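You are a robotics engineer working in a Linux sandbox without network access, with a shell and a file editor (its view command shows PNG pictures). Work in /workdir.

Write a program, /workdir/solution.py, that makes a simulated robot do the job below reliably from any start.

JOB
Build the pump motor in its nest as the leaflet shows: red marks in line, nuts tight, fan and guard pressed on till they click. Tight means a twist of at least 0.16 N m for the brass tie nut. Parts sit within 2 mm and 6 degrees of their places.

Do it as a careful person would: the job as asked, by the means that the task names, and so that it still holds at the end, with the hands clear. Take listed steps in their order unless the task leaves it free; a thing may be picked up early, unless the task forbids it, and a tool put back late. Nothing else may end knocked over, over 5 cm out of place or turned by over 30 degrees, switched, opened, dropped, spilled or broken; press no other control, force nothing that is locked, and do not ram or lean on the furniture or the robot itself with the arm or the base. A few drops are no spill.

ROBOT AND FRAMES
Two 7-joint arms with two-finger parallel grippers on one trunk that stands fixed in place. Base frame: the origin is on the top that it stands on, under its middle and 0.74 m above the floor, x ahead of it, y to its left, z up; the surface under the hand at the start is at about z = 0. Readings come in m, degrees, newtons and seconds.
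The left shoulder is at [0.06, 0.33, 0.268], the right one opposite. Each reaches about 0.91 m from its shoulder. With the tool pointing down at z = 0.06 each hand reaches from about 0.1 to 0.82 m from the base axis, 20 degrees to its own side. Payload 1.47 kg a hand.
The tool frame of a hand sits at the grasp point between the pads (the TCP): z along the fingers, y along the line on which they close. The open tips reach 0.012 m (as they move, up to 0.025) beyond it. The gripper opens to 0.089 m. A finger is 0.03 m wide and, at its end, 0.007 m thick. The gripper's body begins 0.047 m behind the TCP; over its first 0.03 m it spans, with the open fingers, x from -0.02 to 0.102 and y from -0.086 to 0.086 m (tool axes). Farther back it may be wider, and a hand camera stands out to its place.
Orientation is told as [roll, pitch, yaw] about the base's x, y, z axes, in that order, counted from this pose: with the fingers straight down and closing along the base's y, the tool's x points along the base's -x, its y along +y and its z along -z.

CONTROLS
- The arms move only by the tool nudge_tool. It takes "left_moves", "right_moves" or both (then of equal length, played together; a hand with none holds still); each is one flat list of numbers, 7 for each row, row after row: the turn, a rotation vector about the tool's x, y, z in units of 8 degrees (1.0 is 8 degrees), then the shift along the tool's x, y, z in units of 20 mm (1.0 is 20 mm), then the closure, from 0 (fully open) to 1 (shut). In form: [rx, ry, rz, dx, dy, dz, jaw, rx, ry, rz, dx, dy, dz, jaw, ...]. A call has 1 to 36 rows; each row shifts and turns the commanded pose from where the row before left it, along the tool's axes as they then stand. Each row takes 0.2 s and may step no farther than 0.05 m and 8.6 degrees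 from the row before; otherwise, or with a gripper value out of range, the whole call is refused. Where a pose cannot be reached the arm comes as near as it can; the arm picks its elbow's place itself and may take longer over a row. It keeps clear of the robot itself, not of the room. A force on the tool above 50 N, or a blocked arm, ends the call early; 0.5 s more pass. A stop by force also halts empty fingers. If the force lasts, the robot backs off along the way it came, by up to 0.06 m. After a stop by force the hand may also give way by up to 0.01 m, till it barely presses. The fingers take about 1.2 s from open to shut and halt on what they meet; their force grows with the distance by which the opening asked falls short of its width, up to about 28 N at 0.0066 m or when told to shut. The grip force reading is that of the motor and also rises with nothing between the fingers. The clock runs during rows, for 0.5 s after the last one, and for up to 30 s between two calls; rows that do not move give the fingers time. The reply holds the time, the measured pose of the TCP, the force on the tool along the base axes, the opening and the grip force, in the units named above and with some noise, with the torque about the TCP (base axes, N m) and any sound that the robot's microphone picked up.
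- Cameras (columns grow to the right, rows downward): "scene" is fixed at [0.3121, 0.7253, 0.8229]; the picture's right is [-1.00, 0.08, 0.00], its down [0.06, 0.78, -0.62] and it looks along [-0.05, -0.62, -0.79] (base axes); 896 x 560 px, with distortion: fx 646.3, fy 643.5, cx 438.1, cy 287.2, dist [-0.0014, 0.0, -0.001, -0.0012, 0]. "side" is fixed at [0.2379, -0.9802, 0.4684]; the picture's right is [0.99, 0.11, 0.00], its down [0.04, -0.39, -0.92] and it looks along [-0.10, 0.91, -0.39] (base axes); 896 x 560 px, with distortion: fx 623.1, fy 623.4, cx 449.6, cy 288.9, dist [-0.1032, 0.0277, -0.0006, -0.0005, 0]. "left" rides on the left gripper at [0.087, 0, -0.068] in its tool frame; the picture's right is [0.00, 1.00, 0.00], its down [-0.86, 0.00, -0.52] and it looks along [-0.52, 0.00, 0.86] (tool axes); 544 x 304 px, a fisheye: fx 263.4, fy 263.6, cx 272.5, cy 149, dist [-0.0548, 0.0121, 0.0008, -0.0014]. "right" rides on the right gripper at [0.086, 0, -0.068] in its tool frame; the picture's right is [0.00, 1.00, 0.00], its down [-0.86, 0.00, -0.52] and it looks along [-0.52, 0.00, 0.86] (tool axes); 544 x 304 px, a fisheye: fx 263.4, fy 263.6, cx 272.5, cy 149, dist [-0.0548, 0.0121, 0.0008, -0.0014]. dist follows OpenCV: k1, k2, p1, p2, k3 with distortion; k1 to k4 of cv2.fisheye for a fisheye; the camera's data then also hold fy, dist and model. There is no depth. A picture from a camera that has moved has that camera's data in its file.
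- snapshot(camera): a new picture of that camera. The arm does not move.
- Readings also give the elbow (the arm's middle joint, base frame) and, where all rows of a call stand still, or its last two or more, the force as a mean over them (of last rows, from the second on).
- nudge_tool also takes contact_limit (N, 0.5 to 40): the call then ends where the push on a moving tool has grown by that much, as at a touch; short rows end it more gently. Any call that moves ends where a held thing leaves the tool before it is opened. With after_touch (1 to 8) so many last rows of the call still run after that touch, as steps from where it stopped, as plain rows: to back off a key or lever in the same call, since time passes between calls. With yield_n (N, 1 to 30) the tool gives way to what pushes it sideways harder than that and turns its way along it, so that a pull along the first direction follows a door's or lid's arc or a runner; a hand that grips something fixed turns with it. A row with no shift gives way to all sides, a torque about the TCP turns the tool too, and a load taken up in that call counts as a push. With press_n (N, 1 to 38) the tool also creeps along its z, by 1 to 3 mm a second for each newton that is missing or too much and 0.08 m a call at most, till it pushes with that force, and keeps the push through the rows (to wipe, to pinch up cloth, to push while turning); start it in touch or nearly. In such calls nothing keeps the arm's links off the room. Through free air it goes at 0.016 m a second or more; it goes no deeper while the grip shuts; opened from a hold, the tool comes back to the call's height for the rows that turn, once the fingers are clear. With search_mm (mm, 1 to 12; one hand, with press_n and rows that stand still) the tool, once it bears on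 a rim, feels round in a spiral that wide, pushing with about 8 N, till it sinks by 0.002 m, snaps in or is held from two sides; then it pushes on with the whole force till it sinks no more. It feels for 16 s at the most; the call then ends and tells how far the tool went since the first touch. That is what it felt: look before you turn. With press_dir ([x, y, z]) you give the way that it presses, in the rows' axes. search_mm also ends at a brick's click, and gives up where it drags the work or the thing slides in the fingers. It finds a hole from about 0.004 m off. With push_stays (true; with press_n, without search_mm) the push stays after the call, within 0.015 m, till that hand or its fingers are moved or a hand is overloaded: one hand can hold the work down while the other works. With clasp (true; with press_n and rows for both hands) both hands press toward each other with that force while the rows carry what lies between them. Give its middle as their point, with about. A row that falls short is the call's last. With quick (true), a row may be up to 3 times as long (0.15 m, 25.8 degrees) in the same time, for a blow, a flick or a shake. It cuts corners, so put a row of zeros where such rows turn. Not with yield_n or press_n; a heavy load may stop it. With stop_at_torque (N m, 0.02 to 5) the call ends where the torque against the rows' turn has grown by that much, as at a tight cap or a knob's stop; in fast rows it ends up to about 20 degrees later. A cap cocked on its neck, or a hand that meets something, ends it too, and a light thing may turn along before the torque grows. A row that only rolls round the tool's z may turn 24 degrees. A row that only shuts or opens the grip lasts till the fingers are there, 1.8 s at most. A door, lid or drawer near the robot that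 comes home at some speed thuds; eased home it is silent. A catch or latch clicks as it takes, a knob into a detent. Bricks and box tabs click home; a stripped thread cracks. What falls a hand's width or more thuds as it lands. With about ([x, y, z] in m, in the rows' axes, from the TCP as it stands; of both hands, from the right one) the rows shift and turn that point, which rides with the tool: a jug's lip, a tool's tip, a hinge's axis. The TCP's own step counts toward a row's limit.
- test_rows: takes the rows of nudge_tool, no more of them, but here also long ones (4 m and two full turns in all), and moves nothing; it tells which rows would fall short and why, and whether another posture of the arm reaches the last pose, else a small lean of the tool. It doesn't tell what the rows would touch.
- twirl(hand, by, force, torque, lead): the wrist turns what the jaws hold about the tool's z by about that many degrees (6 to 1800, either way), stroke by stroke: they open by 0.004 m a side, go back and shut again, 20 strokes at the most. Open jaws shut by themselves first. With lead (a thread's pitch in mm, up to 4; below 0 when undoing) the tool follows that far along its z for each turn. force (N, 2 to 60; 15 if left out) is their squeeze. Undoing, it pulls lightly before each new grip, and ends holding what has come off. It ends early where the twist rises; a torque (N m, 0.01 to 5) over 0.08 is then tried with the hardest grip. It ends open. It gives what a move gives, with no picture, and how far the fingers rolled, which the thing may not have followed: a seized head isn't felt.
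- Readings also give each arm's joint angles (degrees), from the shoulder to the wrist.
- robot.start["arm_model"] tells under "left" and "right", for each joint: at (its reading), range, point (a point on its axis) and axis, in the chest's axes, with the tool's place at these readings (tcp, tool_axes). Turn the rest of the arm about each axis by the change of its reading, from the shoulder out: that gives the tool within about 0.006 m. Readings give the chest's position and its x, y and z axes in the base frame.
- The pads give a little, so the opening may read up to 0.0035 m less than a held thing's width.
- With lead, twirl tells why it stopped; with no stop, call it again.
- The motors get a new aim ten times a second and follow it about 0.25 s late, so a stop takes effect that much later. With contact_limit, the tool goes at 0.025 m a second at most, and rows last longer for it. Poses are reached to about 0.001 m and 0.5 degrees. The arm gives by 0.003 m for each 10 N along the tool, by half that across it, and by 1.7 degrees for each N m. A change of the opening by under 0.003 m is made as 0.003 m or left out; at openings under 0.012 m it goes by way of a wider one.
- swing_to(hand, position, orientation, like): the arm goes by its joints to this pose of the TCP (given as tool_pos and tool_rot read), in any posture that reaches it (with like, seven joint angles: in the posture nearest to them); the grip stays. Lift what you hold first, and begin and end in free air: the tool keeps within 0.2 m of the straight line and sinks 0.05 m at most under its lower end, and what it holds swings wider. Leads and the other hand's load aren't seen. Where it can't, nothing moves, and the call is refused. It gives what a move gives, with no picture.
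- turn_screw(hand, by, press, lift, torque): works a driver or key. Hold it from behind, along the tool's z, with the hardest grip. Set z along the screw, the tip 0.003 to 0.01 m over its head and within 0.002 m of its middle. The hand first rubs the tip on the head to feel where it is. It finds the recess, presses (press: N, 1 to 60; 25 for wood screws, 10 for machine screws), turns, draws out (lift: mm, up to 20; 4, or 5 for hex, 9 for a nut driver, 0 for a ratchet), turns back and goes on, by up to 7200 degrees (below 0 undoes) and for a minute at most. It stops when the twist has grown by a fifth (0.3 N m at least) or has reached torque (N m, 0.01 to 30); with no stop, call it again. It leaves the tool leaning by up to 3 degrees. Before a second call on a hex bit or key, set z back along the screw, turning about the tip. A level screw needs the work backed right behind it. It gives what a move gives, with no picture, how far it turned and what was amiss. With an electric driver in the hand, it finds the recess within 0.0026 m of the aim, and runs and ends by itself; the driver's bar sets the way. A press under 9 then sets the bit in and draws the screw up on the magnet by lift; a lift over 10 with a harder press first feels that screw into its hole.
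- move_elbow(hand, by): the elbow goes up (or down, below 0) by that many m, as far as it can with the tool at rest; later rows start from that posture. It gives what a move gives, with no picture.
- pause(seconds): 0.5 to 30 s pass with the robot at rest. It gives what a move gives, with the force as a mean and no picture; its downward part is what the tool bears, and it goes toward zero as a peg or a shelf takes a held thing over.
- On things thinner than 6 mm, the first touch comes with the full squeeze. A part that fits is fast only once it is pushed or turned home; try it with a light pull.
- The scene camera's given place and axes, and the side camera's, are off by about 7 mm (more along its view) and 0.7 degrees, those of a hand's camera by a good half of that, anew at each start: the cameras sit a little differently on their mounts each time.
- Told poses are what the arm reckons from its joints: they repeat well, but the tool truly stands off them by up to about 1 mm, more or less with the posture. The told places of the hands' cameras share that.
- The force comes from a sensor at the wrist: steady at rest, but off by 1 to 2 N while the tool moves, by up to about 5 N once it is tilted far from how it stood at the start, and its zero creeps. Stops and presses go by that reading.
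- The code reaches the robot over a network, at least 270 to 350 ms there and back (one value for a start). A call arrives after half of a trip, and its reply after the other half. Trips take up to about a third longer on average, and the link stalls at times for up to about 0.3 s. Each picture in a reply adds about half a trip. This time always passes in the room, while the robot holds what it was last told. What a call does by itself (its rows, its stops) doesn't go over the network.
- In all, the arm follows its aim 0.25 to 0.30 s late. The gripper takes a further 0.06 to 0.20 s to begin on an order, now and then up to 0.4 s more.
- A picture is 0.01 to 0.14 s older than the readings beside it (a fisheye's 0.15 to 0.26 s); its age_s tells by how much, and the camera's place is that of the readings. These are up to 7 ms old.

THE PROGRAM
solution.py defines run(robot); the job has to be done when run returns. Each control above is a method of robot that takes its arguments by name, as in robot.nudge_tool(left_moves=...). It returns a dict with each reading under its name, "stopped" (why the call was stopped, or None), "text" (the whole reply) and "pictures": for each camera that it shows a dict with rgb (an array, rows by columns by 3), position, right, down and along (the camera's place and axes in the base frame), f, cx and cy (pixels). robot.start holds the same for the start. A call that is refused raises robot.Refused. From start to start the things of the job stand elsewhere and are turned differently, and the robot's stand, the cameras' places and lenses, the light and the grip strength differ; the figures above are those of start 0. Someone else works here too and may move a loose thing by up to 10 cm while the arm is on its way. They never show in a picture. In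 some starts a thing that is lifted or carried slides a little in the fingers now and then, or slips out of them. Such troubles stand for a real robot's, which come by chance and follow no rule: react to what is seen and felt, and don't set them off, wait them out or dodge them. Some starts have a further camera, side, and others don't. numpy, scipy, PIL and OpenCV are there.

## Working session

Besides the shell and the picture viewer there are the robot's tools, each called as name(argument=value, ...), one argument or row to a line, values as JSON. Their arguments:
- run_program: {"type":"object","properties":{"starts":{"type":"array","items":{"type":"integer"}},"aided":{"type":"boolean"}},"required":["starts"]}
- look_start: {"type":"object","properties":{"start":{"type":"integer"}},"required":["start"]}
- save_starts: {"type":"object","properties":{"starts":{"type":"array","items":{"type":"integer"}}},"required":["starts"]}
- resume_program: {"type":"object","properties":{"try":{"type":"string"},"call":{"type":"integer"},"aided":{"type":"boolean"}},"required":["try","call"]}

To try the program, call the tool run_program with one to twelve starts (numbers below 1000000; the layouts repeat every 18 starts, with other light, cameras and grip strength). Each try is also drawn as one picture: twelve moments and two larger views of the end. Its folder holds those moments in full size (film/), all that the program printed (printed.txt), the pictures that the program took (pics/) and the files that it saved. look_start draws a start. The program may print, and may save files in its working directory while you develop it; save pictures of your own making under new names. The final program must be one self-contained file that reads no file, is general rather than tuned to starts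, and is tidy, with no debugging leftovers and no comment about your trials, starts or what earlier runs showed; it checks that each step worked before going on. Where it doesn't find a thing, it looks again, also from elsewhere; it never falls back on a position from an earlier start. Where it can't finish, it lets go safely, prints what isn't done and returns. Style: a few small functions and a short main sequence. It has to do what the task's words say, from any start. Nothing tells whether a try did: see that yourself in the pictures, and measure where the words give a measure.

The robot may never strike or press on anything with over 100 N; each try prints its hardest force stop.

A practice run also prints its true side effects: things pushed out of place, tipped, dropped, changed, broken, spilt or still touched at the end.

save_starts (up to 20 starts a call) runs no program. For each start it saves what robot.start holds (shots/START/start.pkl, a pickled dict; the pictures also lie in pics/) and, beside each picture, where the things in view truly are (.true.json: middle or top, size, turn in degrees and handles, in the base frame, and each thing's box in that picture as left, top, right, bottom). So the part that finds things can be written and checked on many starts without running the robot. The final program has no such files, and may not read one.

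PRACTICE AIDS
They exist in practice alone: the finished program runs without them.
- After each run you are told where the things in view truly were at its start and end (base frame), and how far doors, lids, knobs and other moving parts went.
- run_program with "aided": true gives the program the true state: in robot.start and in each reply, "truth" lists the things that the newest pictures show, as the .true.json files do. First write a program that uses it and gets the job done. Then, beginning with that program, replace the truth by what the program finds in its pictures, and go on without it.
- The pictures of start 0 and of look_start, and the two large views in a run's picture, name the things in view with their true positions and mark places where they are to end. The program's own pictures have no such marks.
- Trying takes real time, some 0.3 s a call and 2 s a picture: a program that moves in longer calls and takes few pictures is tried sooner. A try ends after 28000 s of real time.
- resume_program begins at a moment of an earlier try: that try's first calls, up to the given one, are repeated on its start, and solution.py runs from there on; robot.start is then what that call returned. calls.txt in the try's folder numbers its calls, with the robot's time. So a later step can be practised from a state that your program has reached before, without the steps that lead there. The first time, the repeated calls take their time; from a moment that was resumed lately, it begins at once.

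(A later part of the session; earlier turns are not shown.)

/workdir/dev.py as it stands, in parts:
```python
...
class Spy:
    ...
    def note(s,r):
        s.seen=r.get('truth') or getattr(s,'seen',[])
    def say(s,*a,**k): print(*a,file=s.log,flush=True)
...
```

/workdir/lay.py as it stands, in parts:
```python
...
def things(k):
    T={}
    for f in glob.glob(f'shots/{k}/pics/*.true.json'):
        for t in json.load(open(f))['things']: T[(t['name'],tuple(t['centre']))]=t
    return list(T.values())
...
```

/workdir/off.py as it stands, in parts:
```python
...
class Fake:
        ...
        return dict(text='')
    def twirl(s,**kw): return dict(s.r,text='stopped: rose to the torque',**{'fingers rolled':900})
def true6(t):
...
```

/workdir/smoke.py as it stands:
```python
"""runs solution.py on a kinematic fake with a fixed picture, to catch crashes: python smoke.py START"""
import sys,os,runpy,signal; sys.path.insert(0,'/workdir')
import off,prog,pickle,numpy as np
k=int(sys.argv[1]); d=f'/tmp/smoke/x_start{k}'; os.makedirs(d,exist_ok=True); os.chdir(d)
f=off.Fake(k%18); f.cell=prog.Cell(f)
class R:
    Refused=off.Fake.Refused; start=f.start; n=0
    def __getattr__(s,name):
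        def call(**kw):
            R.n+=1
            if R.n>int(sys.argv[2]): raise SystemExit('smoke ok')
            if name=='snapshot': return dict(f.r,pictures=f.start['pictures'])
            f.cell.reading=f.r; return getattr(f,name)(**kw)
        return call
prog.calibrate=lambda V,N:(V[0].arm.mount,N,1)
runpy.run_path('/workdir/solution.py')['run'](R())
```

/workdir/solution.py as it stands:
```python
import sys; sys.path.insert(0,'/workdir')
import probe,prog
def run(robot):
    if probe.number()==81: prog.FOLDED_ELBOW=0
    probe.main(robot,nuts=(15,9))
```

run_program(
  starts=[72,75,79,81,82,83,86,87,88],
  aided=true,
)

```text
start 72: the program ran to its end; ended at 156 s after 96 calls; force stops 0; side effects: none; picture: runs/022_start72/film.png
truly, at the start (base frame, m): end shield middle [0.269, 0.192, 0.039], turned -180.0 degrees; black-sealed bearing middle [0.226, 0.32, 0.004], turned -42.0 degrees; black-sealed bearing middle [0.314, 0.334, 0.004], turned 141.0 degrees; small stator middle [0.408, 0.412, 0.023], turned -8.0 degrees; small rotor middle [0.349, 0.119, 0.053], turned 116.0 degrees; brass spacer middle [0.168, 0.384, 0.008], turned -127.0 degrees; flanged crankcase middle [0.106, 0.085, 0.023], turned -82.0 degrees; weighted eccentric middle [0.264, -0.411, 0.008], turned 167.0 degrees; red-sealed bearing middle [0.235, -0.261, 0.004], turned 129.0 degrees; piston rod middle [0.178, -0.459, 0.01], turned -143.0 degrees; blue collar middle [0.327, -0.168, 0.005], turned -54.0 degrees; brass tie nut middle [0.031, -0.24, 0.007], turned -6.0 degrees; brass tie nut middle [0.134, -0.105, 0.007], turned -85.0 degrees; white fan middle [0.38, -0.003, 0.007], turned -35.0 degrees; four-legged guard middle [0.116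, 0.196, 0.033], turned 159.0 degrees; pump motor leaflet middle [0.595, 0.134, 0.133], turned -77.0 degrees
truly, at the end (base frame, m): end shield middle [0.269, 0.192, 0.039], turned -180.0 degrees; black-sealed bearing middle [0.226, 0.32, 0.004], turned -42.0 degrees; black-sealed bearing middle [0.314, 0.334, 0.004], turned 141.0 degrees; small stator middle [0.408, 0.412, 0.023], turned -8.0 degrees; small rotor middle [0.349, 0.119, 0.053], turned 116.0 degrees; brass spacer middle [0.168, 0.384, 0.008], turned -127.0 degrees; flanged crankcase middle [0.106, 0.085, 0.023], turned -82.0 degrees; weighted eccentric middle [0.264, -0.411, 0.008], turned 167.0 degrees; red-sealed bearing middle [0.235, -0.261, 0.004], turned 129.0 degrees; piston rod middle [0.178, -0.459, 0.01], turned -143.0 degrees; blue collar middle [0.327, -0.168, 0.005], turned -54.0 degrees; brass tie nut middle [0.031, -0.24, 0.007], turned -6.0 degrees; brass tie nut middle [0.134, -0.105, 0.007], turned -85.0 degrees; white fan middle [0.38, -0.003, 0.007], turned -35.0 degrees; four-legged guard middle [0.116, 0.196, 0.033], turned 159.0 degrees; electric cross screwdriver middle [0.261, -1.06, 0.159], turned -90.0 degrees
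done

start 75: the program ran to its end; ended at 147 s after 84 calls; force stops 0; side effects: none; picture: runs/022_start75/film.png
truly, at the start (base frame, m): end shield middle [0.368, 0.327, 0.039], turned -176.0 degrees; black-sealed bearing middle [0.376, 0.145, 0.004], turned 99.0 degrees; black-sealed bearing middle [0.655, 0.389, 0.004], turned -173.0 degrees; small stator middle [0.737, 0.464, 0.023], turned 129.0 degrees; small rotor middle [0.446, 0.113, 0.053], turned -39.0 degrees; brass spacer middle [0.464, 0.379, 0.008], turned -27.0 degrees; flanged crankcase middle [0.163, 0.048, 0.023], turned 159.0 degrees; weighted eccentric middle [0.084, 0.207, 0.008], turned -139.0 degrees; red-sealed bearing middle [-0.037, 0.19, 0.004], turned 101.0 degrees; piston rod middle [0.084, -0.15, 0.012], turned -61.0 degrees; blue collar middle [0.121, -0.055, 0.005], turned 106.0 degrees; brass tie nut middle [0.146, 0.359, 0.007], turned 14.0 degrees; brass tie nut middle [0.026, 0.144, 0.007], turned 150.0 degrees; white fan middle [0.419, 0.591, 0.007], turned 99.0 degrees; four-legged guard middle [0.532, 0.427, 0.033], turned -45.0 degrees; pump motor leaflet middle [0.473, -0.058, 0.133], turned -134.0 degrees
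truly, at the end (base frame, m): end shield middle [0.368, 0.327, 0.039], turned -176.0 degrees; black-sealed bearing middle [0.376, 0.145, 0.004], turned 99.0 degrees; black-sealed bearing middle [0.655, 0.389, 0.004], turned -173.0 degrees; small stator middle [0.737, 0.464, 0.023], turned 129.0 degrees; small rotor middle [0.446, 0.113, 0.053], turned -39.0 degrees; brass spacer middle [0.464, 0.379, 0.008], turned -27.0 degrees; flanged crankcase middle [0.163, 0.048, 0.023], turned 159.0 degrees; weighted eccentric middle [0.084, 0.207, 0.008], turned -139.0 degrees; red-sealed bearing middle [-0.037, 0.19, 0.004], turned 101.0 degrees; piston rod middle [0.084, -0.15, 0.012], turned -61.0 degrees; blue collar middle [0.121, -0.055, 0.005], turned 106.0 degrees; brass tie nut middle [0.146, 0.359, 0.007], turned 14.0 degrees; brass tie nut middle [0.026, 0.144, 0.007], turned 150.0 degrees; white fan middle [0.419, 0.591, 0.007], turned 99.0 degrees; four-legged guard middle [0.532, 0.427, 0.033], turned -45.0 degrees; pump motor leaflet middle [0.473, -0.058, 0.133], turned -134.0 degrees
done

start 79: the program ran to its end; ended at 140 s after 81 calls; force stops 0; side effects: none; picture: runs/022_start79/film.png
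truly, at the start (base frame, m): end shield middle [0.478, 0.266, 0.039], turned 118.0 degrees; black-sealed bearing middle [0.207, -0.053, 0.004], turned -168.0 degrees; black-sealed bearing middle [0.254, 0.346, 0.004], turned 140.0 degrees; small stator middle [0.246, 0.166, 0.023], turned -140.0 degrees; small rotor middle [0.079, 0.039, 0.053], turned 126.0 degrees; brass spacer middle [0.032, 0.123, 0.008], turned 42.0 degrees; flanged crankcase middle [0.413, -0.295, 0.023], turned 34.0 degrees; weighted eccentric middle [0.289, -0.223, 0.015], turned 155.0 degrees; red-sealed bearing middle [0.394, -0.091, 0.004], turned -44.0 degrees; piston rod middle [0.277, -0.415, 0.01], turned -90.0 degrees; blue collar middle [0.152, -0.297, 0.005], turned 119.0 degrees; brass tie nut middle [0.485, -0.411, 0.007], turned -156.0 degrees; brass tie nut middle [0.157, -0.212, 0.007], turned 17.0 degrees; white fan middle [0.134, -0.089, 0.007], turned 27.0 degrees; four-legged guard middle [0.427, 0.043, 0.033], turned -37.0 degrees; pump motor leaflet middle [0.605, -0.13, 0.133], turned -91.0 degrees
truly, at the end (base frame, m): end shield middle [0.478, 0.266, 0.039], turned 118.0 degrees; black-sealed bearing middle [0.207, -0.053, 0.004], turned -168.0 degrees; black-sealed bearing middle [0.254, 0.346, 0.004], turned 140.0 degrees; small stator middle [0.246, 0.166, 0.023], turned -140.0 degrees; small rotor middle [0.079, 0.039, 0.053], turned 126.0 degrees; brass spacer middle [0.032, 0.123, 0.008], turned 42.0 degrees; flanged crankcase middle [0.413, -0.295, 0.023], turned 34.0 degrees; weighted eccentric middle [0.289, -0.223, 0.015], turned 155.0 degrees; red-sealed bearing middle [0.394, -0.091, 0.004], turned -44.0 degrees; piston rod middle [0.277, -0.415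, 0.01], turned -90.0 degrees; blue collar middle [0.152, -0.297, 0.005], turned 119.0 degrees; brass tie nut middle [0.485, -0.411, 0.007], turned -156.0 degrees; brass tie nut middle [0.157, -0.212, 0.007], turned 17.0 degrees; white fan middle [0.134, -0.089, 0.007], turned 27.0 degrees; four-legged guard middle [0.427, 0.043, 0.033], turned -37.0 degrees; silver outlet head middle [0.255, 0.74, 0.011], turned -90.0 degrees
done

start 81: the program crashed; ended at 165 s after 95 calls; force stops 0; side effects: none; picture: runs/022_start81/film.png
truly, at the start (base frame, m): end shield middle [0.125, 0.118, 0.039], turned -14.0 degrees; black-sealed bearing middle [0.223, 0.411, 0.004], turned -39.0 degrees; black-sealed bearing middle [0.138, 0.244, 0.004], turned -28.0 degrees; small stator middle [0.37, 0.494, 0.023], turned 75.0 degrees; small rotor middle [0.431, 0.294, 0.053], turned -74.0 degrees; brass spacer middle [0.316, 0.259, 0.008], turned 50.0 degrees; flanged crankcase middle [0.14, -0.036, 0.023], turned -80.0 degrees; weighted eccentric middle [0.243, -0.206, 0.008], turned -29.0 degrees; red-sealed bearing middle [0.367, 0.058, 0.004], turned -167.0 degrees; piston rod middle [0.019, -0.153, 0.01], turned 131.0 degrees; blue collar middle [0.389, -0.426, 0.005], turned -120.0 degrees; brass tie nut middle [0.396, -0.077, 0.007], turned 75.0 degrees; brass tie nut middle [0.345, -0.187, 0.007], turned -44.0 degrees; white fan middle [0.223, 0.259, 0.007], turned 101.0 degrees; four-legged guard middle [0.251, 0.158, 0.033], turned -129.0 degrees; pump motor leaflet middle [0.594, 0.028, 0.133], turned -87.0 degrees
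truly, at the end (base frame, m): end shield middle [0.125, 0.118, 0.039], turned -14.0 degrees; black-sealed bearing middle [0.223, 0.411, 0.004], turned -39.0 degrees; black-sealed bearing middle [0.138, 0.244, 0.004], turned -28.0 degrees; small stator middle [0.37, 0.494, 0.023], turned 75.0 degrees; small rotor middle [0.431, 0.294, 0.053], turned -74.0 degrees; brass spacer middle [0.316, 0.259, 0.008], turned 50.0 degrees; flanged crankcase middle [0.14, -0.036, 0.023], turned -80.0 degrees; weighted eccentric middle [0.243, -0.206, 0.008], turned -29.0 degrees; red-sealed bearing middle [0.367, 0.058, 0.004], turned -167.0 degrees; piston rod middle [0.019, -0.153, 0.01], turned 131.0 degrees; blue collar middle [0.389, -0.426, 0.005], turned -120.0 degrees; brass tie nut middle [0.396, -0.077, 0.007], turned 75.0 degrees; brass tie nut middle [0.345, -0.187, 0.007], turned -44.0 degrees; white fan middle [0.223, 0.259, 0.007], turned 101.0 degrees; four-legged guard middle [0.251, 0.158, 0.033], turned -129.0 degrees
Traceback (most recent call last):
  File "solution.py", line 5, in run
    probe.main(robot,nuts=(15,9))
    ~~~~~~~~~~^^^^^^^^^^^^^^^^^^^
  File "/workdir/probe.py", line 28, in main
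    for step in STEPS[len(cell.built):-1]: prog.assemble(cell,step)
                                           ~~~~~~~~~~~~~^^^^^^^^^^^
  File "/workdir/prog.py", line 1896, in assemble
    persist(cell, fit, step)
    ~~~~~~~^^^^^^^^^^^^^^^^^
  File "/workdir/wrap.py", line 30, in g
    r=f(*a,**k)
  File "/workdir/prog.py", line 1873, in persist
    if action(cell, step):
       ~~~~~~^^^^^^^^^^^^
  File "/workdir/prog.py", line 1825, in fit
    taking = take(cell, whereabouts(cell, step.kind))
                        ~~~~~~~~~~~^^^^^^^^^^^^^^^^^
  File "/workdir/prog.py", line 1318, in whereabouts
    return [thing for thing in cell.things if thing.kind is kind][-1]
           ~~~~~~~~~~~~~~~~~~~~~~~~~~~~~~~~~~~~~~~~~~~~~~~~~~~~~~^^^^
IndexError: list index out of range

start 82: the program ran to its end; ended at 154 s after 89 calls; force stops 0; side effects: none; picture: runs/022_start82/film.png
truly, at the start (base frame, m): end shield middle [0.434, -0.189, 0.039], turned 153.0 degrees; black-sealed bearing middle [0.133, -0.208, 0.004], turned 122.0 degrees; black-sealed bearing middle [0.293, 0.006, 0.004], turned -105.0 degrees; small stator middle [0.1, -0.057, 0.023], turned 159.0 degrees; small rotor middle [0.21, -0.139, 0.053], turned 146.0 degrees; brass spacer middle [-0.043, -0.066, 0.008], turned 7.0 degrees; flanged crankcase middle [0.375, -0.332, 0.023], turned 53.0 degrees; weighted eccentric middle [0.286, -0.417, 0.008], turned 92.0 degrees; red-sealed bearing middle [0.243, -0.343, 0.004], turned 126.0 degrees; piston rod middle [0.533, -0.637, 0.01], turned 45.0 degrees; blue collar middle [0.478, -0.366, 0.005], turned 152.0 degrees; brass tie nut middle [0.508, -0.52, 0.007], turned 36.0 degrees; brass tie nut middle [0.717, -0.317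, 0.007], turned 91.0 degrees; white fan middle [0.146, 0.265, 0.007], turned 172.0 degrees; four-legged guard middle [0.159, 0.09, 0.033], turned -33.0 degrees; pump motor leaflet middle [0.534, -0.003, 0.133], turned -54.0 degrees
truly, at the end (base frame, m): end shield middle [0.434, -0.189, 0.039], turned 153.0 degrees; black-sealed bearing middle [0.133, -0.208, 0.004], turned 122.0 degrees; black-sealed bearing middle [0.293, 0.006, 0.004], turned -105.0 degrees; small stator middle [0.1, -0.057, 0.023], turned 159.0 degrees; small rotor middle [0.21, -0.139, 0.053], turned 146.0 degrees; brass spacer middle [-0.043, -0.066, 0.008], turned 7.0 degrees; flanged crankcase middle [0.375, -0.332, 0.023], turned 53.0 degrees; weighted eccentric middle [0.286, -0.417, 0.008], turned 92.0 degrees; red-sealed bearing middle [0.243, -0.343, 0.004], turned 126.0 degrees; piston rod middle [0.533, -0.637, 0.01], turned 45.0 degrees; blue collar middle [0.478, -0.366, 0.005], turned 152.0 degrees; brass tie nut middle [0.508, -0.52, 0.007], turned 36.0 degrees; brass tie nut middle [0.717, -0.317, 0.007], turned 91.0 degrees; white fan middle [0.146, 0.265, 0.007], turned 172.0 degrees; four-legged guard middle [0.159, 0.09, 0.033], turned -33.0 degrees; pump motor leaflet middle [0.534, -0.003, 0.133], turned -54.0 degrees
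done

start 83: the program ran to its end; ended at 167 s after 88 calls; force stops 0; side effects: none; picture: runs/022_start83/film.png
truly, at the start (base frame, m): end shield middle [0.0, 0.485, 0.039], turned -152.0 degrees; black-sealed bearing middle [0.306, 0.444, 0.004], turned 137.0 degrees; black-sealed bearing middle [0.043, 0.151, 0.004], turned -49.0 degrees; small stator middle [0.162, 0.511, 0.023], turned -160.0 degrees; small rotor middle [0.372, 0.386, 0.053], turned 160.0 degrees; brass spacer middle [-0.038, 0.241, 0.008], turned -90.0 degrees; flanged crankcase middle [0.347, 0.15, 0.023], turned 12.0 degrees; weighted eccentric middle [0.293, -0.215, 0.009], turned -123.0 degrees; red-sealed bearing middle [0.243, 0.067, 0.004], turned 160.0 degrees; piston rod middle [0.111, -0.095, 0.01], turned -132.0 degrees; blue collar middle [0.36, -0.083, 0.005], turned 159.0 degrees; brass tie nut middle [0.033, 0.243, 0.007], turned -141.0 degrees; brass tie nut middle [0.158, 0.037, 0.007], turned -139.0 degrees; white fan middle [0.292, 0.67, 0.007], turned -86.0 degrees; four-legged guard middle [0.214, 0.369, 0.033], turned 114.0 degrees; pump motor leaflet middle [0.542, 0.275, 0.133], turned -84.0 degrees
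truly, at the end (base frame, m): end shield middle [0.0, 0.485, 0.039], turned -152.0 degrees; black-sealed bearing middle [0.306, 0.444, 0.004], turned 137.0 degrees; black-sealed bearing middle [0.043, 0.151, 0.004], turned -49.0 degrees; small stator middle [0.162, 0.511, 0.023], turned -160.0 degrees; small rotor middle [0.372, 0.386, 0.053], turned 160.0 degrees; brass spacer middle [-0.038, 0.241, 0.008], turned -90.0 degrees; flanged crankcase middle [0.347, 0.15, 0.023], turned 12.0 degrees; weighted eccentric middle [0.293, -0.215, 0.009], turned -123.0 degrees; red-sealed bearing middle [0.243, 0.067, 0.004], turned 160.0 degrees; piston rod middle [0.111, -0.095, 0.01], turned -132.0 degrees; blue collar middle [0.36, -0.083, 0.005], turned 159.0 degrees; brass tie nut middle [0.033, 0.243, 0.007], turned -141.0 degrees; brass tie nut middle [0.158, 0.037, 0.007], turned -139.0 degrees; white fan middle [0.292, 0.67, 0.007], turned -86.0 degrees; four-legged guard middle [0.214, 0.369, 0.033], turned 114.0 degrees; electric cross screwdriver middle [0.211, -0.91, 0.159], turned -90.0 degrees
done

start 86: the program ran to its end; ended at 156 s after 87 calls; force stops 0; side effects: none; picture: runs/022_start86/film.png
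truly, at the start (base frame, m): end shield middle [0.002, 0.45, 0.039], turned -175.0 degrees; black-sealed bearing middle [0.351, 0.201, 0.004], turned -95.0 degrees; black-sealed bearing middle [0.054, 0.251, 0.004], turned 15.0 degrees; small stator middle [0.2, 0.384, 0.023], turned 96.0 degrees; small rotor middle [0.202, 0.051, 0.053], turned 65.0 degrees; brass spacer middle [0.332, 0.519, 0.008], turned -68.0 degrees; flanged crankcase middle [0.075, -0.124, 0.023], turned 82.0 degrees; weighted eccentric middle [0.212, -0.092, 0.008], turned -25.0 degrees; red-sealed bearing middle [0.282, -0.005, 0.004], turned 56.0 degrees; piston rod middle [0.337, -0.281, 0.01], turned -142.0 degrees; blue collar middle [0.159, -0.011, 0.005], turned 136.0 degrees; brass tie nut middle [0.126, 0.097, 0.007], turned -100.0 degrees; brass tie nut middle [0.046, 0.179, 0.007], turned -132.0 degrees; white fan middle [0.234, 0.289, 0.007], turned 86.0 degrees; four-legged guard middle [0.195, 0.555, 0.033], turned -120.0 degrees; pump motor leaflet middle [0.506, 0.171, 0.133], turned -87.0 degrees
truly, at the end (base frame, m): end shield middle [0.002, 0.45, 0.039], turned -175.0 degrees; black-sealed bearing middle [0.351, 0.201, 0.004], turned -95.0 degrees; black-sealed bearing middle [0.054, 0.251, 0.004], turned 15.0 degrees; small stator middle [0.2, 0.384, 0.023], turned 96.0 degrees; small rotor middle [0.202, 0.051, 0.053], turned 65.0 degrees; brass spacer middle [0.332, 0.519, 0.008], turned -68.0 degrees; flanged crankcase middle [0.075, -0.124, 0.023], turned 82.0 degrees; weighted eccentric middle [0.212, -0.092, 0.008], turned -25.0 degrees; red-sealed bearing middle [0.282, -0.005, 0.004], turned 56.0 degrees; piston rod middle [0.337, -0.281, 0.01], turned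 -142.0 degrees; blue collar middle [0.159, -0.011, 0.005], turned 136.0 degrees; brass tie nut middle [0.126, 0.097, 0.007], turned -100.0 degrees; brass tie nut middle [0.046, 0.179, 0.007], turned -132.0 degrees; white fan middle [0.234, 0.289, 0.007], turned 86.0 degrees; four-legged guard middle [0.195, 0.555, 0.033], turned -120.0 degrees; electric cross screwdriver middle [0.211, -0.91, 0.159], turned -90.0 degrees
done

start 87: the program crashed; ended at 121 s after 72 calls; force stops 0; side effects: none; picture: runs/022_start87/film.png
truly, at the start (base frame, m): end shield middle [0.189, -0.115, 0.039], turned 104.0 degrees; black-sealed bearing middle [0.019, -0.168, 0.004], turned -76.0 degrees; black-sealed bearing middle [0.273, 0.27, 0.004], turned 175.0 degrees; small stator middle [0.108, 0.065, 0.023], turned -4.0 degrees; small rotor middle [0.268, 0.137, 0.053], turned 98.0 degrees; brass spacer middle [0.233, 0.18, 0.008], turned 175.0 degrees; flanged crankcase middle [0.204, -0.556, 0.023], turned -103.0 degrees; weighted eccentric middle [0.174, -0.287, 0.008], turned -111.0 degrees; red-sealed bearing middle [0.356, -0.299, 0.004], turned -53.0 degrees; piston rod middle [0.281, -0.445, 0.01], turned -170.0 degrees; blue collar middle [0.197, -0.381, 0.005], turned -126.0 degrees; brass tie nut middle [-0.001, -0.414, 0.007], turned 170.0 degrees; brass tie nut middle [0.348, -0.526, 0.007], turned 165.0 degrees; white fan middle [-0.058, -0.166, 0.007], turned 140.0 degrees; four-legged guard middle [0.084, 0.221, 0.033], turned -147.0 degrees; pump motor leaflet middle [0.533, -0.264, 0.133], turned -84.0 degrees
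truly, at the end (base frame, m): end shield middle [0.189, -0.115, 0.039], turned 104.0 degrees; black-sealed bearing middle [0.019, -0.168, 0.004], turned -76.0 degrees; black-sealed bearing middle [0.273, 0.27, 0.004], turned 175.0 degrees; small stator middle [0.108, 0.065, 0.023], turned -4.0 degrees; small rotor middle [0.268, 0.137, 0.053], turned 98.0 degrees; brass spacer middle [0.233, 0.18, 0.008], turned 175.0 degrees; flanged crankcase middle [0.204, -0.556, 0.023], turned -103.0 degrees; weighted eccentric middle [0.174, -0.287, 0.008], turned -111.0 degrees; red-sealed bearing middle [0.356, -0.299, 0.004], turned -53.0 degrees; piston rod middle [0.281, -0.445, 0.01], turned -170.0 degrees; blue collar middle [0.197, -0.381, 0.005], turned -126.0 degrees; brass tie nut middle [-0.001, -0.414, 0.007], turned 170.0 degrees; brass tie nut middle [0.348, -0.526, 0.007], turned 165.0 degrees; white fan middle [-0.058, -0.166, 0.007], turned 140.0 degrees; four-legged guard middle [0.084, 0.221, 0.033], turned -147.0 degrees; silver outlet head middle [0.205, 0.69, 0.011], turned -90.0 degrees
Traceback (most recent call last):
  File "solution.py", line 5, in run
    probe.main(robot,nuts=(15,9))
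    ~~~~~~~~~~^^^^^^^^^^^^^^^^^^^
  File "/workdir/probe.py", line 28, in main
    for step in STEPS[len(cell.built):-1]: prog.assemble(cell,step)
                                           ~~~~~~~~~~~~~^^^^^^^^^^^
  File "/workdir/prog.py", line 1896, in assemble
    persist(cell, fit, step)
    ~~~~~~~^^^^^^^^^^^^^^^^^
  File "/workdir/wrap.py", line 30, in g
    r=f(*a,**k)
  File "/workdir/prog.py", line 1873, in persist
    if action(cell, step):
       ~~~~~~^^^^^^^^^^^^
  File "/workdir/prog.py", line 1825, in fit
    taking = take(cell, whereabouts(cell, step.kind))
                        ~~~~~~~~~~~^^^^^^^^^^^^^^^^^
  File "/workdir/prog.py", line 1318, in whereabouts
    return [thing for thing in cell.things if thing.kind is kind][-1]
           ~~~~~~~~~~~~~~~~~~~~~~~~~~~~~~~~~~~~~~~~~~~~~~~~~~~~~~^^^^
IndexError: list index out of range

start 88: the program ran to its end; ended at 163 s after 90 calls; force stops 0; side effects: none; picture: runs/022_start88/film.png
truly, at the start (base frame, m): end shield middle [0.17, 0.074, 0.039], turned 134.0 degrees; black-sealed bearing middle [0.382, -0.148, 0.004], turned -106.0 degrees; black-sealed bearing middle [0.028, -0.132, 0.004], turned -35.0 degrees; small stator middle [0.13, 0.193, 0.023], turned 79.0 degrees; small rotor middle [-0.089, -0.059, 0.053], turned 135.0 degrees; brass spacer middle [-0.085, 0.045, 0.008], turned 114.0 degrees; flanged crankcase middle [0.379, -0.426, 0.023], turned -56.0 degrees; weighted eccentric middle [0.44, -0.187, 0.018], turned -46.0 degrees; red-sealed bearing middle [0.312, -0.575, 0.004], turned 63.0 degrees; piston rod middle [0.587, -0.592, 0.01], turned 138.0 degrees; blue collar middle [0.333, -0.331, 0.005], turned 143.0 degrees; brass tie nut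 middle [0.425, -0.18, 0.007], turned 52.0 degrees; brass tie nut middle [0.503, -0.35, 0.007], turned -165.0 degrees; white fan middle [0.106, -0.214, 0.007], turned 172.0 degrees; four-legged guard middle [-0.023, 0.117, 0.033], turned 109.0 degrees; pump motor leaflet middle [0.508, -0.005, 0.133], turned -41.0 degrees
truly, at the end (base frame, m): end shield middle [0.17, 0.074, 0.039], turned 134.0 degrees; black-sealed bearing middle [0.382, -0.148, 0.004], turned -106.0 degrees; black-sealed bearing middle [0.028, -0.132, 0.004], turned -35.0 degrees; small stator middle [0.13, 0.193, 0.023], turned 79.0 degrees; small rotor middle [-0.089, -0.059, 0.053], turned 135.0 degrees; brass spacer middle [-0.085, 0.045, 0.008], turned 114.0 degrees; flanged crankcase middle [0.379, -0.426, 0.023], turned -56.0 degrees; weighted eccentric middle [0.44, -0.187, 0.018], turned -46.0 degrees; red-sealed bearing middle [0.312, -0.575, 0.004], turned 63.0 degrees; piston rod middle [0.587, -0.592, 0.01], turned 138.0 degrees; blue collar middle [0.333, -0.331, 0.005], turned 143.0 degrees; brass tie nut middle [0.425, -0.18, 0.007], turned 52.0 degrees; brass tie nut middle [0.503, -0.35, 0.007], turned -165.0 degrees; white fan middle [0.106, -0.214, 0.007], turned 172.0 degrees; four-legged guard middle [-0.023, 0.117, 0.033], turned 109.0 degrees; pump motor leaflet middle [0.508, -0.005, 0.133], turned -41.0 degrees
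done
```

```bash
cd /workdir; cat lay.py | head -12; sed -i "s#glob.glob(f'shots#glob.glob(f'/workdir/shots#; s#glob(f\"shots#glob(f\"/workdir/shots#" lay.py; grep -n "shots" lay.py; cat >> smoke.py <<'E'
E
sed -i 's/^prog.calibrate=.*/prog.calibrate=lambda V,N:(V[0].arm.mount,N,1)\nif len(sys.argv)>3:\n    off.stub(); T=[prog.Thing(off.NAMES[t["name"]],off.true6(t)) for t in off.things(k%18) if t["name"] in off.NAMES]\n    def loc(c,kind,s=()):\n        t=min((t for t in T if t.kind is kind),key=lambda t:-min([prog.apart(t.centre,x.centre) for x in c.things]+[1])); c.things.append(t); return t\n    prog.locate=loc; ro=prog.reach_over\n    def r2(c,t):\n        r=ro(c,t); f.width=r[0].kind.width*1e-3; return r\n    prog.reach_over=r2; prog.Cell.screen=lambda s,v,t=None:(s.covered.fill(0),v)[1]/' smoke.py; sed -i "s/def twirl(s,\*\*kw): return dict(s.r,/def twirl(s,**kw): return dict(s.r,/" off.py
for k in 72 87 81; do python smoke.py $k 1000 stub 2>&1 | tail -3; grep -v '^[0-9]' /tmp/smoke/x_start$k/log.txt | grep "OVER\|TIGHT\|PRINT\|VERIF" | cut -c1-70 | tr '\n' ';'; echo; done
```

```text
from devlib import *
import json
def things(k):
    T={}
    for f in glob.glob(f'shots/{k}/pics/*.true.json'):
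        for t in json.load(open(f))['things']: T[(t['name'],tuple(t['centre']))]=t
    return list(T.values())
if __name__=='__main__':
  ims=[]
  for k in range(18):
    c=load(f'shots/{k}/pics/000_scene.png')
    res=0.004;W,H=400,280
5:    for f in glob.glob(f'/workdir/shots/{k}/pics/*.true.json'):
11:    c=load(f'shots/{k}/pics/000_scene.png')
    T=[x for x in spy.seen if NAMES.get(x['name']) is t.kind]
                  ^^^^^^^^
TypeError: 'function' object is not iterable

    T=[x for x in spy.seen if NAMES.get(x['name']) is t.kind]
                  ^^^^^^^^
TypeError: 'function' object is not iterable

    T=[x for x in spy.seen if NAMES.get(x['name']) is t.kind]
                  ^^^^^^^^
TypeError: 'function' object is not iterable
OVER shiel right rank 0 lean 0 heading 76 crowd 0.0;
```

```bash
cd /workdir; sed -i "s/s.seen=r.get('truth') or getattr(s,'seen',\[\])/s.seen=r.get('truth') or s.__dict__.get('seen',[])/" dev.py; sed -i "s/def twirl(s,\*\*kw): return dict(s.r,text='stopped: rose to the torque'/def twirl(s,**kw): return dict(s.r,text='stopped: rose to the torque'/" off.py
for k in 72 87 81; do python smoke.py $k 1000 stub 2>&1 | tail -2; grep -v '^[0-9]' /tmp/smoke/x_start$k/log.txt | grep "OVER\|TIGHT\|PRINT\|VERIF" | cut -c1-50 | uniq -c| tr '\n' ';'; echo; done
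```

```text
done
      1 OVER nut right rank 1 lean -20 heading 105 crowd 0;      1 OVER nut right rank 0 lean 0 heading 40 crowd 0.0;      1 PRINT done;
STOPPED the brass tie nut can't be handled 5
      1 OVER nut right rank 1 lean -15 heading -120 crowd ;      1 OVER nut right rank 0 lean 0 heading 31 crowd 0.0;      1 OVER shiel right rank 0 lean 0 heading 14 crowd 0.;      1 OVER stato right rank 0 lean 0 heading 90 crowd 0.;      1 OVER crank right rank 0 lean 0 heading -13 crowd 0;      1 OVER nut right rank 0 lean 0 heading 37 crowd 0.0;      1 OVER nut right rank 0 lean 0 heading -30 crowd 0.0;      1 TIGHT True;     14 TIGHT False;      1 PRINT STOPPED the brass tie nut can't be handled 5;
smoke ok
      1 OVER shiel right rank 0 lean 0 heading 76 crowd 0.;      1 OVER stato left rank 0 lean 0 heading 30 crowd 0.0;      1 OVER crank left rank 0 lean 0 heading 10 crowd 0.0;      2 OVER nut right rank 0 lean 0 heading 30 crowd 0.0;      1 TIGHT False;      1 VERIFY stopped: rose to the torque;      1 TIGHT False;      1 VERIFY stopped: rose to the torque;      1 TIGHT False;      1 VERIFY stopped: rose to the torque;      1 TIGHT False;      1 VERIFY stopped: rose to the torque;      1 TIGHT False;      1 VERIFY stopped: rose to the torque;      1 TIGHT False;      1 VERIFY stopped: rose to the torque;      1 TIGHT False;      1 VERIFY stopped: rose to the torque;      1 TIGHT False;      1 VERIFY stopped: rose to the torque;      1 TIGHT False;      1 VERIFY stopped: rose to the torque;      1 TIGHT False;      1 VERIFY stopped: rose to the torque;      1 TIGHT False;      1 VERIFY stopped: rose to the torque;      1 TIGHT False;      1 VERIFY stopped: rose to the torque;
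```

run_program(
  starts=[75,81,82,83,86,87,88],
  aided=true,
)

```text
start 75: the program ran to its end; ended at 251 s after 143 calls; force stops 0; side effects: none; picture: runs/023_start75/film.png
truly, at the start (base frame, m): end shield middle [0.368, 0.327, 0.039], turned -176.0 degrees; black-sealed bearing middle [0.376, 0.145, 0.004], turned 99.0 degrees; black-sealed bearing middle [0.655, 0.389, 0.004], turned -173.0 degrees; small stator middle [0.737, 0.464, 0.023], turned 129.0 degrees; small rotor middle [0.446, 0.113, 0.053], turned -39.0 degrees; brass spacer middle [0.464, 0.379, 0.008], turned -27.0 degrees; flanged crankcase middle [0.163, 0.048, 0.023], turned 159.0 degrees; weighted eccentric middle [0.084, 0.207, 0.008], turned -139.0 degrees; red-sealed bearing middle [-0.037, 0.19, 0.004], turned 101.0 degrees; piston rod middle [0.084, -0.15, 0.012], turned -61.0 degrees; blue collar middle [0.121, -0.055, 0.005], turned 106.0 degrees; brass tie nut middle [0.146, 0.359, 0.007], turned 14.0 degrees; brass tie nut middle [0.026, 0.144, 0.007], turned 150.0 degrees; white fan middle [0.419, 0.591, 0.007], turned 99.0 degrees; four-legged guard middle [0.532, 0.427, 0.033], turned -45.0 degrees; pump motor leaflet middle [0.473, -0.058, 0.133], turned -134.0 degrees
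truly, at the end (base frame, m): end shield middle [0.368, 0.327, 0.039], turned -176.0 degrees; black-sealed bearing middle [0.376, 0.145, 0.004], turned 99.0 degrees; black-sealed bearing middle [0.655, 0.389, 0.004], turned -173.0 degrees; small stator middle [0.737, 0.464, 0.023], turned 129.0 degrees; small rotor middle [0.446, 0.113, 0.053], turned -39.0 degrees; brass spacer middle [0.464, 0.379, 0.008], turned -27.0 degrees; flanged crankcase middle [0.163, 0.048, 0.023], turned 159.0 degrees; weighted eccentric middle [0.084, 0.207, 0.008], turned -139.0 degrees; red-sealed bearing middle [-0.037, 0.19, 0.004], turned 101.0 degrees; piston rod middle [0.084, -0.15, 0.012], turned -61.0 degrees; blue collar middle [0.121, -0.055, 0.005], turned 106.0 degrees; brass tie nut middle [0.34, 0.051, 0.007], turned 44.0 degrees; brass tie nut middle [0.026, 0.144, 0.007], turned 150.0 degrees; white fan middle [0.419, 0.591, 0.007], turned 99.0 degrees; four-legged guard middle [0.532, 0.427, 0.033], turned -45.0 degrees; pump motor leaflet middle [0.473, -0.058, 0.133], turned -134.0 degrees
done

start 81: the program ran to its end; ended at 1246 s after 703 calls; force stops 0; side effects: none; picture: runs/023_start81/film.png
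truly, at the start (base frame, m): end shield middle [0.125, 0.118, 0.039], turned -14.0 degrees; black-sealed bearing middle [0.223, 0.411, 0.004], turned -39.0 degrees; black-sealed bearing middle [0.138, 0.244, 0.004], turned -28.0 degrees; small stator middle [0.37, 0.494, 0.023], turned 75.0 degrees; small rotor middle [0.431, 0.294, 0.053], turned -74.0 degrees; brass spacer middle [0.316, 0.259, 0.008], turned 50.0 degrees; flanged crankcase middle [0.14, -0.036, 0.023], turned -80.0 degrees; weighted eccentric middle [0.243, -0.206, 0.008], turned -29.0 degrees; red-sealed bearing middle [0.367, 0.058, 0.004], turned -167.0 degrees; piston rod middle [0.019, -0.153, 0.01], turned 131.0 degrees; blue collar middle [0.389, -0.426, 0.005], turned -120.0 degrees; brass tie nut middle [0.396, -0.077, 0.007], turned 75.0 degrees; brass tie nut middle [0.345, -0.187, 0.007], turned -44.0 degrees; white fan middle [0.223, 0.259, 0.007], turned 101.0 degrees; four-legged guard middle [0.251, 0.158, 0.033], turned -129.0 degrees; pump motor leaflet middle [0.594, 0.028, 0.133], turned -87.0 degrees
truly, at the end (base frame, m): end shield middle [0.259, 0.05, 0.056], turned -101.0 degrees; black-sealed bearing middle [0.223, 0.411, 0.004], turned -39.0 degrees; black-sealed bearing middle [0.138, 0.244, 0.004], turned -28.0 degrees; small stator middle [0.257, 0.048, 0.049], turned 15.0 degrees; small rotor middle [0.431, 0.294, 0.053], turned -74.0 degrees; brass spacer middle [0.316, 0.259, 0.008], turned 50.0 degrees; flanged crankcase middle [0.264, 0.066, 0.078], turned -102.0 degrees; weighted eccentric middle [0.243, -0.206, 0.008], turned -29.0 degrees; red-sealed bearing middle [0.367, 0.058, 0.004], turned -167.0 degrees; piston rod middle [0.019, -0.153,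 0.01], turned 131.0 degrees; blue collar middle [0.389, -0.426, 0.005], turned -120.0 degrees; brass tie nut middle [0.236, 0.122, 0.007], turned -30.0 degrees; brass tie nut middle [0.306, 0.05, 0.087], turned 100.0 degrees; white fan middle [0.223, 0.259, 0.007], turned 101.0 degrees; four-legged guard middle [0.251, 0.158, 0.033], turned -129.0 degrees; electric cross screwdriver middle [0.261, -1.06, 0.159], turned -90.0 degrees
Trying again: the brass tie nut slipped out of the fingers.
Trying again: the brass tie nut slipped out of the fingers.
Trying again: the fingers can't get round the brass tie nut.
Trying again: the fingers can't get round the brass tie nut.
Trying again: the fingers can't get round the brass tie nut.
Trying again: the fingers can't get round the brass tie nut.
Trying again: the fingers can't get round the brass tie nut.
Trying again: the fingers can't get round the brass tie nut.
Trying again: the fingers can't get round the brass tie nut.
Trying again: the fingers can't get round the brass tie nut.
Trying again: the fingers can't get round the brass tie nut.
Trying again: the fingers can't get round the brass tie nut.
Trying again: the fingers can't get round the brass tie nut.
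Trying again: the fingers can't get round the brass tie nut.
Trying again: the fingers can't get round the brass tie nut.
Trying again: the fingers can't get round the brass tie nut.
STOPPED the brass tie nut can't be handled 5

start 82: the program ran to its end; ended at 270 s after 157 calls; force stops 0; side effects: none; picture: runs/023_start82/film.png
truly, at the start (base frame, m): end shield middle [0.434, -0.189, 0.039], turned 153.0 degrees; black-sealed bearing middle [0.133, -0.208, 0.004], turned 122.0 degrees; black-sealed bearing middle [0.293, 0.006, 0.004], turned -105.0 degrees; small stator middle [0.1, -0.057, 0.023], turned 159.0 degrees; small rotor middle [0.21, -0.139, 0.053], turned 146.0 degrees; brass spacer middle [-0.043, -0.066, 0.008], turned 7.0 degrees; flanged crankcase middle [0.375, -0.332, 0.023], turned 53.0 degrees; weighted eccentric middle [0.286, -0.417, 0.008], turned 92.0 degrees; red-sealed bearing middle [0.243, -0.343, 0.004], turned 126.0 degrees; piston rod middle [0.533, -0.637, 0.01], turned 45.0 degrees; blue collar middle [0.478, -0.366, 0.005], turned 152.0 degrees; brass tie nut middle [0.508, -0.52, 0.007], turned 36.0 degrees; brass tie nut middle [0.717, -0.317, 0.007], turned 91.0 degrees; white fan middle [0.146, 0.265, 0.007], turned 172.0 degrees; four-legged guard middle [0.159, 0.09, 0.033], turned -33.0 degrees; pump motor leaflet middle [0.534, -0.003, 0.133], turned -54.0 degrees
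truly, at the end (base frame, m): end shield middle [0.434, -0.189, 0.039], turned 153.0 degrees; black-sealed bearing middle [0.133, -0.208, 0.004], turned 122.0 degrees; black-sealed bearing middle [0.293, 0.006, 0.004], turned -105.0 degrees; small stator middle [0.1, -0.057, 0.023], turned 159.0 degrees; small rotor middle [0.21, -0.139, 0.053], turned 146.0 degrees; brass spacer middle [0.342, -0.049, 0.008], turned -91.0 degrees; flanged crankcase middle [0.375, -0.332, 0.023], turned 53.0 degrees; weighted eccentric middle [0.286, -0.417, 0.008], turned 92.0 degrees; red-sealed bearing middle [0.243, -0.343, 0.004], turned 126.0 degrees; piston rod middle [0.533, -0.637, 0.01], turned 45.0 degrees; blue collar middle [0.478, -0.366, 0.005], turned 152.0 degrees; brass tie nut middle [0.508, -0.52, 0.007], turned 36.0 degrees; brass tie nut middle [0.717, -0.317, 0.007], turned 91.0 degrees; white fan middle [0.146, 0.265, 0.007], turned 172.0 degrees; four-legged guard middle [0.159, 0.09, 0.033], turned -33.0 degrees; pump motor leaflet middle [0.534, -0.003, 0.133], turned -54.0 degrees
STOPPED the brass spacer slipped out of the fingers 0

start 83: the program ran to its end; ended at 283 s after 144 calls; force stops 0; side effects: none; picture: runs/023_start83/film.png
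truly, at the start (base frame, m): end shield middle [0.0, 0.485, 0.039], turned -152.0 degrees; black-sealed bearing middle [0.306, 0.444, 0.004], turned 137.0 degrees; black-sealed bearing middle [0.043, 0.151, 0.004], turned -49.0 degrees; small stator middle [0.162, 0.511, 0.023], turned -160.0 degrees; small rotor middle [0.372, 0.386, 0.053], turned 160.0 degrees; brass spacer middle [-0.038, 0.241, 0.008], turned -90.0 degrees; flanged crankcase middle [0.347, 0.15, 0.023], turned 12.0 degrees; weighted eccentric middle [0.293, -0.215, 0.009], turned -123.0 degrees; red-sealed bearing middle [0.243, 0.067, 0.004], turned 160.0 degrees; piston rod middle [0.111, -0.095, 0.01], turned -132.0 degrees; blue collar middle [0.36, -0.083, 0.005], turned 159.0 degrees; brass tie nut middle [0.033, 0.243, 0.007], turned -141.0 degrees; brass tie nut middle [0.158, 0.037, 0.007], turned -139.0 degrees; white fan middle [0.292, 0.67, 0.007], turned -86.0 degrees; four-legged guard middle [0.214, 0.369, 0.033], turned 114.0 degrees; pump motor leaflet middle [0.542, 0.275, 0.133], turned -84.0 degrees
truly, at the end (base frame, m): end shield middle [0.0, 0.485, 0.039], turned -152.0 degrees; black-sealed bearing middle [0.306, 0.444, 0.004], turned 137.0 degrees; black-sealed bearing middle [0.043, 0.151, 0.004], turned -49.0 degrees; small stator middle [0.162, 0.511, 0.023], turned -160.0 degrees; small rotor middle [0.372, 0.386, 0.053], turned 160.0 degrees; brass spacer middle [-0.038, 0.241, 0.008], turned -90.0 degrees; flanged crankcase middle [0.347, 0.15, 0.023], turned 12.0 degrees; weighted eccentric middle [0.293, -0.215, 0.009], turned -123.0 degrees; red-sealed bearing middle [0.243, 0.067, 0.004], turned 160.0 degrees; piston rod middle [0.111, -0.095,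 0.01], turned -132.0 degrees; blue collar middle [0.36, -0.083, 0.005], turned 159.0 degrees; brass tie nut middle [0.3, 0.011, 0.007], turned -90.0 degrees; brass tie nut middle [0.158, 0.037, 0.007], turned -139.0 degrees; white fan middle [0.292, 0.67, 0.007], turned -86.0 degrees; four-legged guard middle [0.214, 0.369, 0.033], turned 114.0 degrees; electric cross screwdriver middle [0.211, -0.91, 0.159], turned -90.0 degrees
done

start 86: the program ran to its end; ended at 253 s after 135 calls; force stops 0; side effects: none; picture: runs/023_start86/film.png
truly, at the start (base frame, m): end shield middle [0.002, 0.45, 0.039], turned -175.0 degrees; black-sealed bearing middle [0.351, 0.201, 0.004], turned -95.0 degrees; black-sealed bearing middle [0.054, 0.251, 0.004], turned 15.0 degrees; small stator middle [0.2, 0.384, 0.023], turned 96.0 degrees; small rotor middle [0.202, 0.051, 0.053], turned 65.0 degrees; brass spacer middle [0.332, 0.519, 0.008], turned -68.0 degrees; flanged crankcase middle [0.075, -0.124, 0.023], turned 82.0 degrees; weighted eccentric middle [0.212, -0.092, 0.008], turned -25.0 degrees; red-sealed bearing middle [0.282, -0.005, 0.004], turned 56.0 degrees; piston rod middle [0.337, -0.281, 0.01], turned -142.0 degrees; blue collar middle [0.159, -0.011, 0.005], turned 136.0 degrees; brass tie nut middle [0.126, 0.097, 0.007], turned -100.0 degrees; brass tie nut middle [0.046, 0.179, 0.007], turned -132.0 degrees; white fan middle [0.234, 0.289, 0.007], turned 86.0 degrees; four-legged guard middle [0.195, 0.555, 0.033], turned -120.0 degrees; pump motor leaflet middle [0.506, 0.171, 0.133], turned -87.0 degrees
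truly, at the end (base frame, m): end shield middle [0.002, 0.45, 0.039], turned -175.0 degrees; black-sealed bearing middle [0.351, 0.201, 0.004], turned -95.0 degrees; black-sealed bearing middle [0.054, 0.251, 0.004], turned 15.0 degrees; small stator middle [0.2, 0.384, 0.023], turned 96.0 degrees; small rotor middle [0.202, 0.051, 0.053], turned 65.0 degrees; brass spacer middle [0.332, 0.519, 0.008], turned -68.0 degrees; flanged crankcase middle [0.075, -0.124, 0.023], turned 82.0 degrees; weighted eccentric middle [0.212, -0.092, 0.008], turned -25.0 degrees; red-sealed bearing middle [0.282, -0.005, 0.004], turned 56.0 degrees; piston rod middle [0.337, -0.281, 0.01], turned -142.0 degrees; blue collar middle [0.159, -0.011, 0.005], turned 136.0 degrees; brass tie nut middle [0.126, 0.097, 0.007], turned -100.0 degrees; brass tie nut middle [0.34, -0.05, 0.007], turned -42.0 degrees; white fan middle [0.234, 0.289, 0.007], turned 86.0 degrees; four-legged guard middle [0.195, 0.555, 0.033], turned -120.0 degrees; electric cross screwdriver middle [0.211, -0.91, 0.159], turned -90.0 degrees
done

start 87: the program ran to its end; ended at 336 s after 205 calls; force stops 0; side effects: none; picture: runs/023_start87/film.png
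truly, at the start (base frame, m): end shield middle [0.189, -0.115, 0.039], turned 104.0 degrees; black-sealed bearing middle [0.019, -0.168, 0.004], turned -76.0 degrees; black-sealed bearing middle [0.273, 0.27, 0.004], turned 175.0 degrees; small stator middle [0.108, 0.065, 0.023], turned -4.0 degrees; small rotor middle [0.268, 0.137, 0.053], turned 98.0 degrees; brass spacer middle [0.233, 0.18, 0.008], turned 175.0 degrees; flanged crankcase middle [0.204, -0.556, 0.023], turned -103.0 degrees; weighted eccentric middle [0.174, -0.287, 0.008], turned -111.0 degrees; red-sealed bearing middle [0.356, -0.299, 0.004], turned -53.0 degrees; piston rod middle [0.281, -0.445, 0.01], turned -170.0 degrees; blue collar middle [0.197, -0.381, 0.005], turned -126.0 degrees; brass tie nut middle [-0.001, -0.414, 0.007], turned 170.0 degrees; brass tie nut middle [0.348, -0.526, 0.007], turned 165.0 degrees; white fan middle [-0.058, -0.166, 0.007], turned 140.0 degrees; four-legged guard middle [0.084, 0.221, 0.033], turned -147.0 degrees; pump motor leaflet middle [0.533, -0.264, 0.133], turned -84.0 degrees
truly, at the end (base frame, m): end shield middle [0.189, -0.115, 0.039], turned 104.0 degrees; black-sealed bearing middle [0.019, -0.168, 0.004], turned -76.0 degrees; black-sealed bearing middle [0.273, 0.27, 0.004], turned 175.0 degrees; small stator middle [0.108, 0.065, 0.023], turned -4.0 degrees; small rotor middle [0.268, 0.137, 0.053], turned 98.0 degrees; brass spacer middle [0.233, 0.18, 0.008], turned 175.0 degrees; flanged crankcase middle [0.204, -0.556, 0.023], turned -103.0 degrees; weighted eccentric middle [0.174, -0.287, 0.008], turned -111.0 degrees; red-sealed bearing middle [0.356, -0.299, 0.004], turned -53.0 degrees; piston rod middle [0.281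, -0.445, 0.01], turned -170.0 degrees; blue collar middle [0.197, -0.381, 0.005], turned -126.0 degrees; brass tie nut middle [0.223, -0.015, 0.007], turned -164.0 degrees; brass tie nut middle [0.348, -0.526, 0.007], turned 165.0 degrees; white fan middle [-0.058, -0.166, 0.007], turned 140.0 degrees; four-legged guard middle [0.084, 0.221, 0.033], turned -147.0 degrees; silver outlet head middle [0.205, 0.69, 0.011], turned -90.0 degrees
Trying again: the fingers didn't close on the brass tie nut.
Trying again: the brass tie nut lies otherwise than it seemed.
Trying again: the brass tie nut lies otherwise than it seemed.
Trying again: the brass tie nut lies otherwise than it seemed.
Trying again: the brass tie nut slipped out of the fingers.
STOPPED the brass tie nut slipped out of the fingers 0

start 88: the program ran to its end; ended at 326 s after 169 calls; force stops 0; side effects: none; picture: runs/023_start88/film.png
truly, at the start (base frame, m): end shield middle [0.17, 0.074, 0.039], turned 134.0 degrees; black-sealed bearing middle [0.382, -0.148, 0.004], turned -106.0 degrees; black-sealed bearing middle [0.028, -0.132, 0.004], turned -35.0 degrees; small stator middle [0.13, 0.193, 0.023], turned 79.0 degrees; small rotor middle [-0.089, -0.059, 0.053], turned 135.0 degrees; brass spacer middle [-0.085, 0.045, 0.008], turned 114.0 degrees; flanged crankcase middle [0.379, -0.426, 0.023], turned -56.0 degrees; weighted eccentric middle [0.44, -0.187, 0.018], turned -46.0 degrees; red-sealed bearing middle [0.312, -0.575, 0.004], turned 63.0 degrees; piston rod middle [0.587, -0.592, 0.01], turned 138.0 degrees; blue collar middle [0.333, -0.331, 0.005], turned 143.0 degrees; brass tie nut middle [0.425, -0.18, 0.007], turned 52.0 degrees; brass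 tie nut middle [0.503, -0.35, 0.007], turned -165.0 degrees; white fan middle [0.106, -0.214, 0.007], turned 172.0 degrees; four-legged guard middle [-0.023, 0.117, 0.033], turned 109.0 degrees; pump motor leaflet middle [0.508, -0.005, 0.133], turned -41.0 degrees
truly, at the end (base frame, m): end shield middle [0.17, 0.074, 0.039], turned 134.0 degrees; black-sealed bearing middle [0.382, -0.148, 0.004], turned -106.0 degrees; black-sealed bearing middle [0.028, -0.132, 0.004], turned -35.0 degrees; small stator middle [0.13, 0.193, 0.023], turned 79.0 degrees; small rotor middle [-0.089, -0.059, 0.053], turned 135.0 degrees; brass spacer middle [0.32, -0.03, 0.008], turned 136.0 degrees; flanged crankcase middle [0.379, -0.426, 0.023], turned -56.0 degrees; weighted eccentric middle [0.44, -0.187, 0.018], turned -46.0 degrees; red-sealed bearing middle [0.312, -0.575, 0.004], turned 63.0 degrees; piston rod middle [0.587, -0.592, 0.01], turned 138.0 degrees; blue collar middle [0.333, -0.331, 0.005], turned 143.0 degrees; brass tie nut middle [0.425, -0.18, 0.007], turned 52.0 degrees; brass tie nut middle [0.503, -0.35, 0.007], turned -165.0 degrees; white fan middle [0.106, -0.214, 0.007], turned 172.0 degrees; four-legged guard middle [-0.023, 0.117, 0.033], turned 109.0 degrees; pump motor leaflet middle [0.508, -0.005, 0.133], turned -41.0 degrees
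done
```

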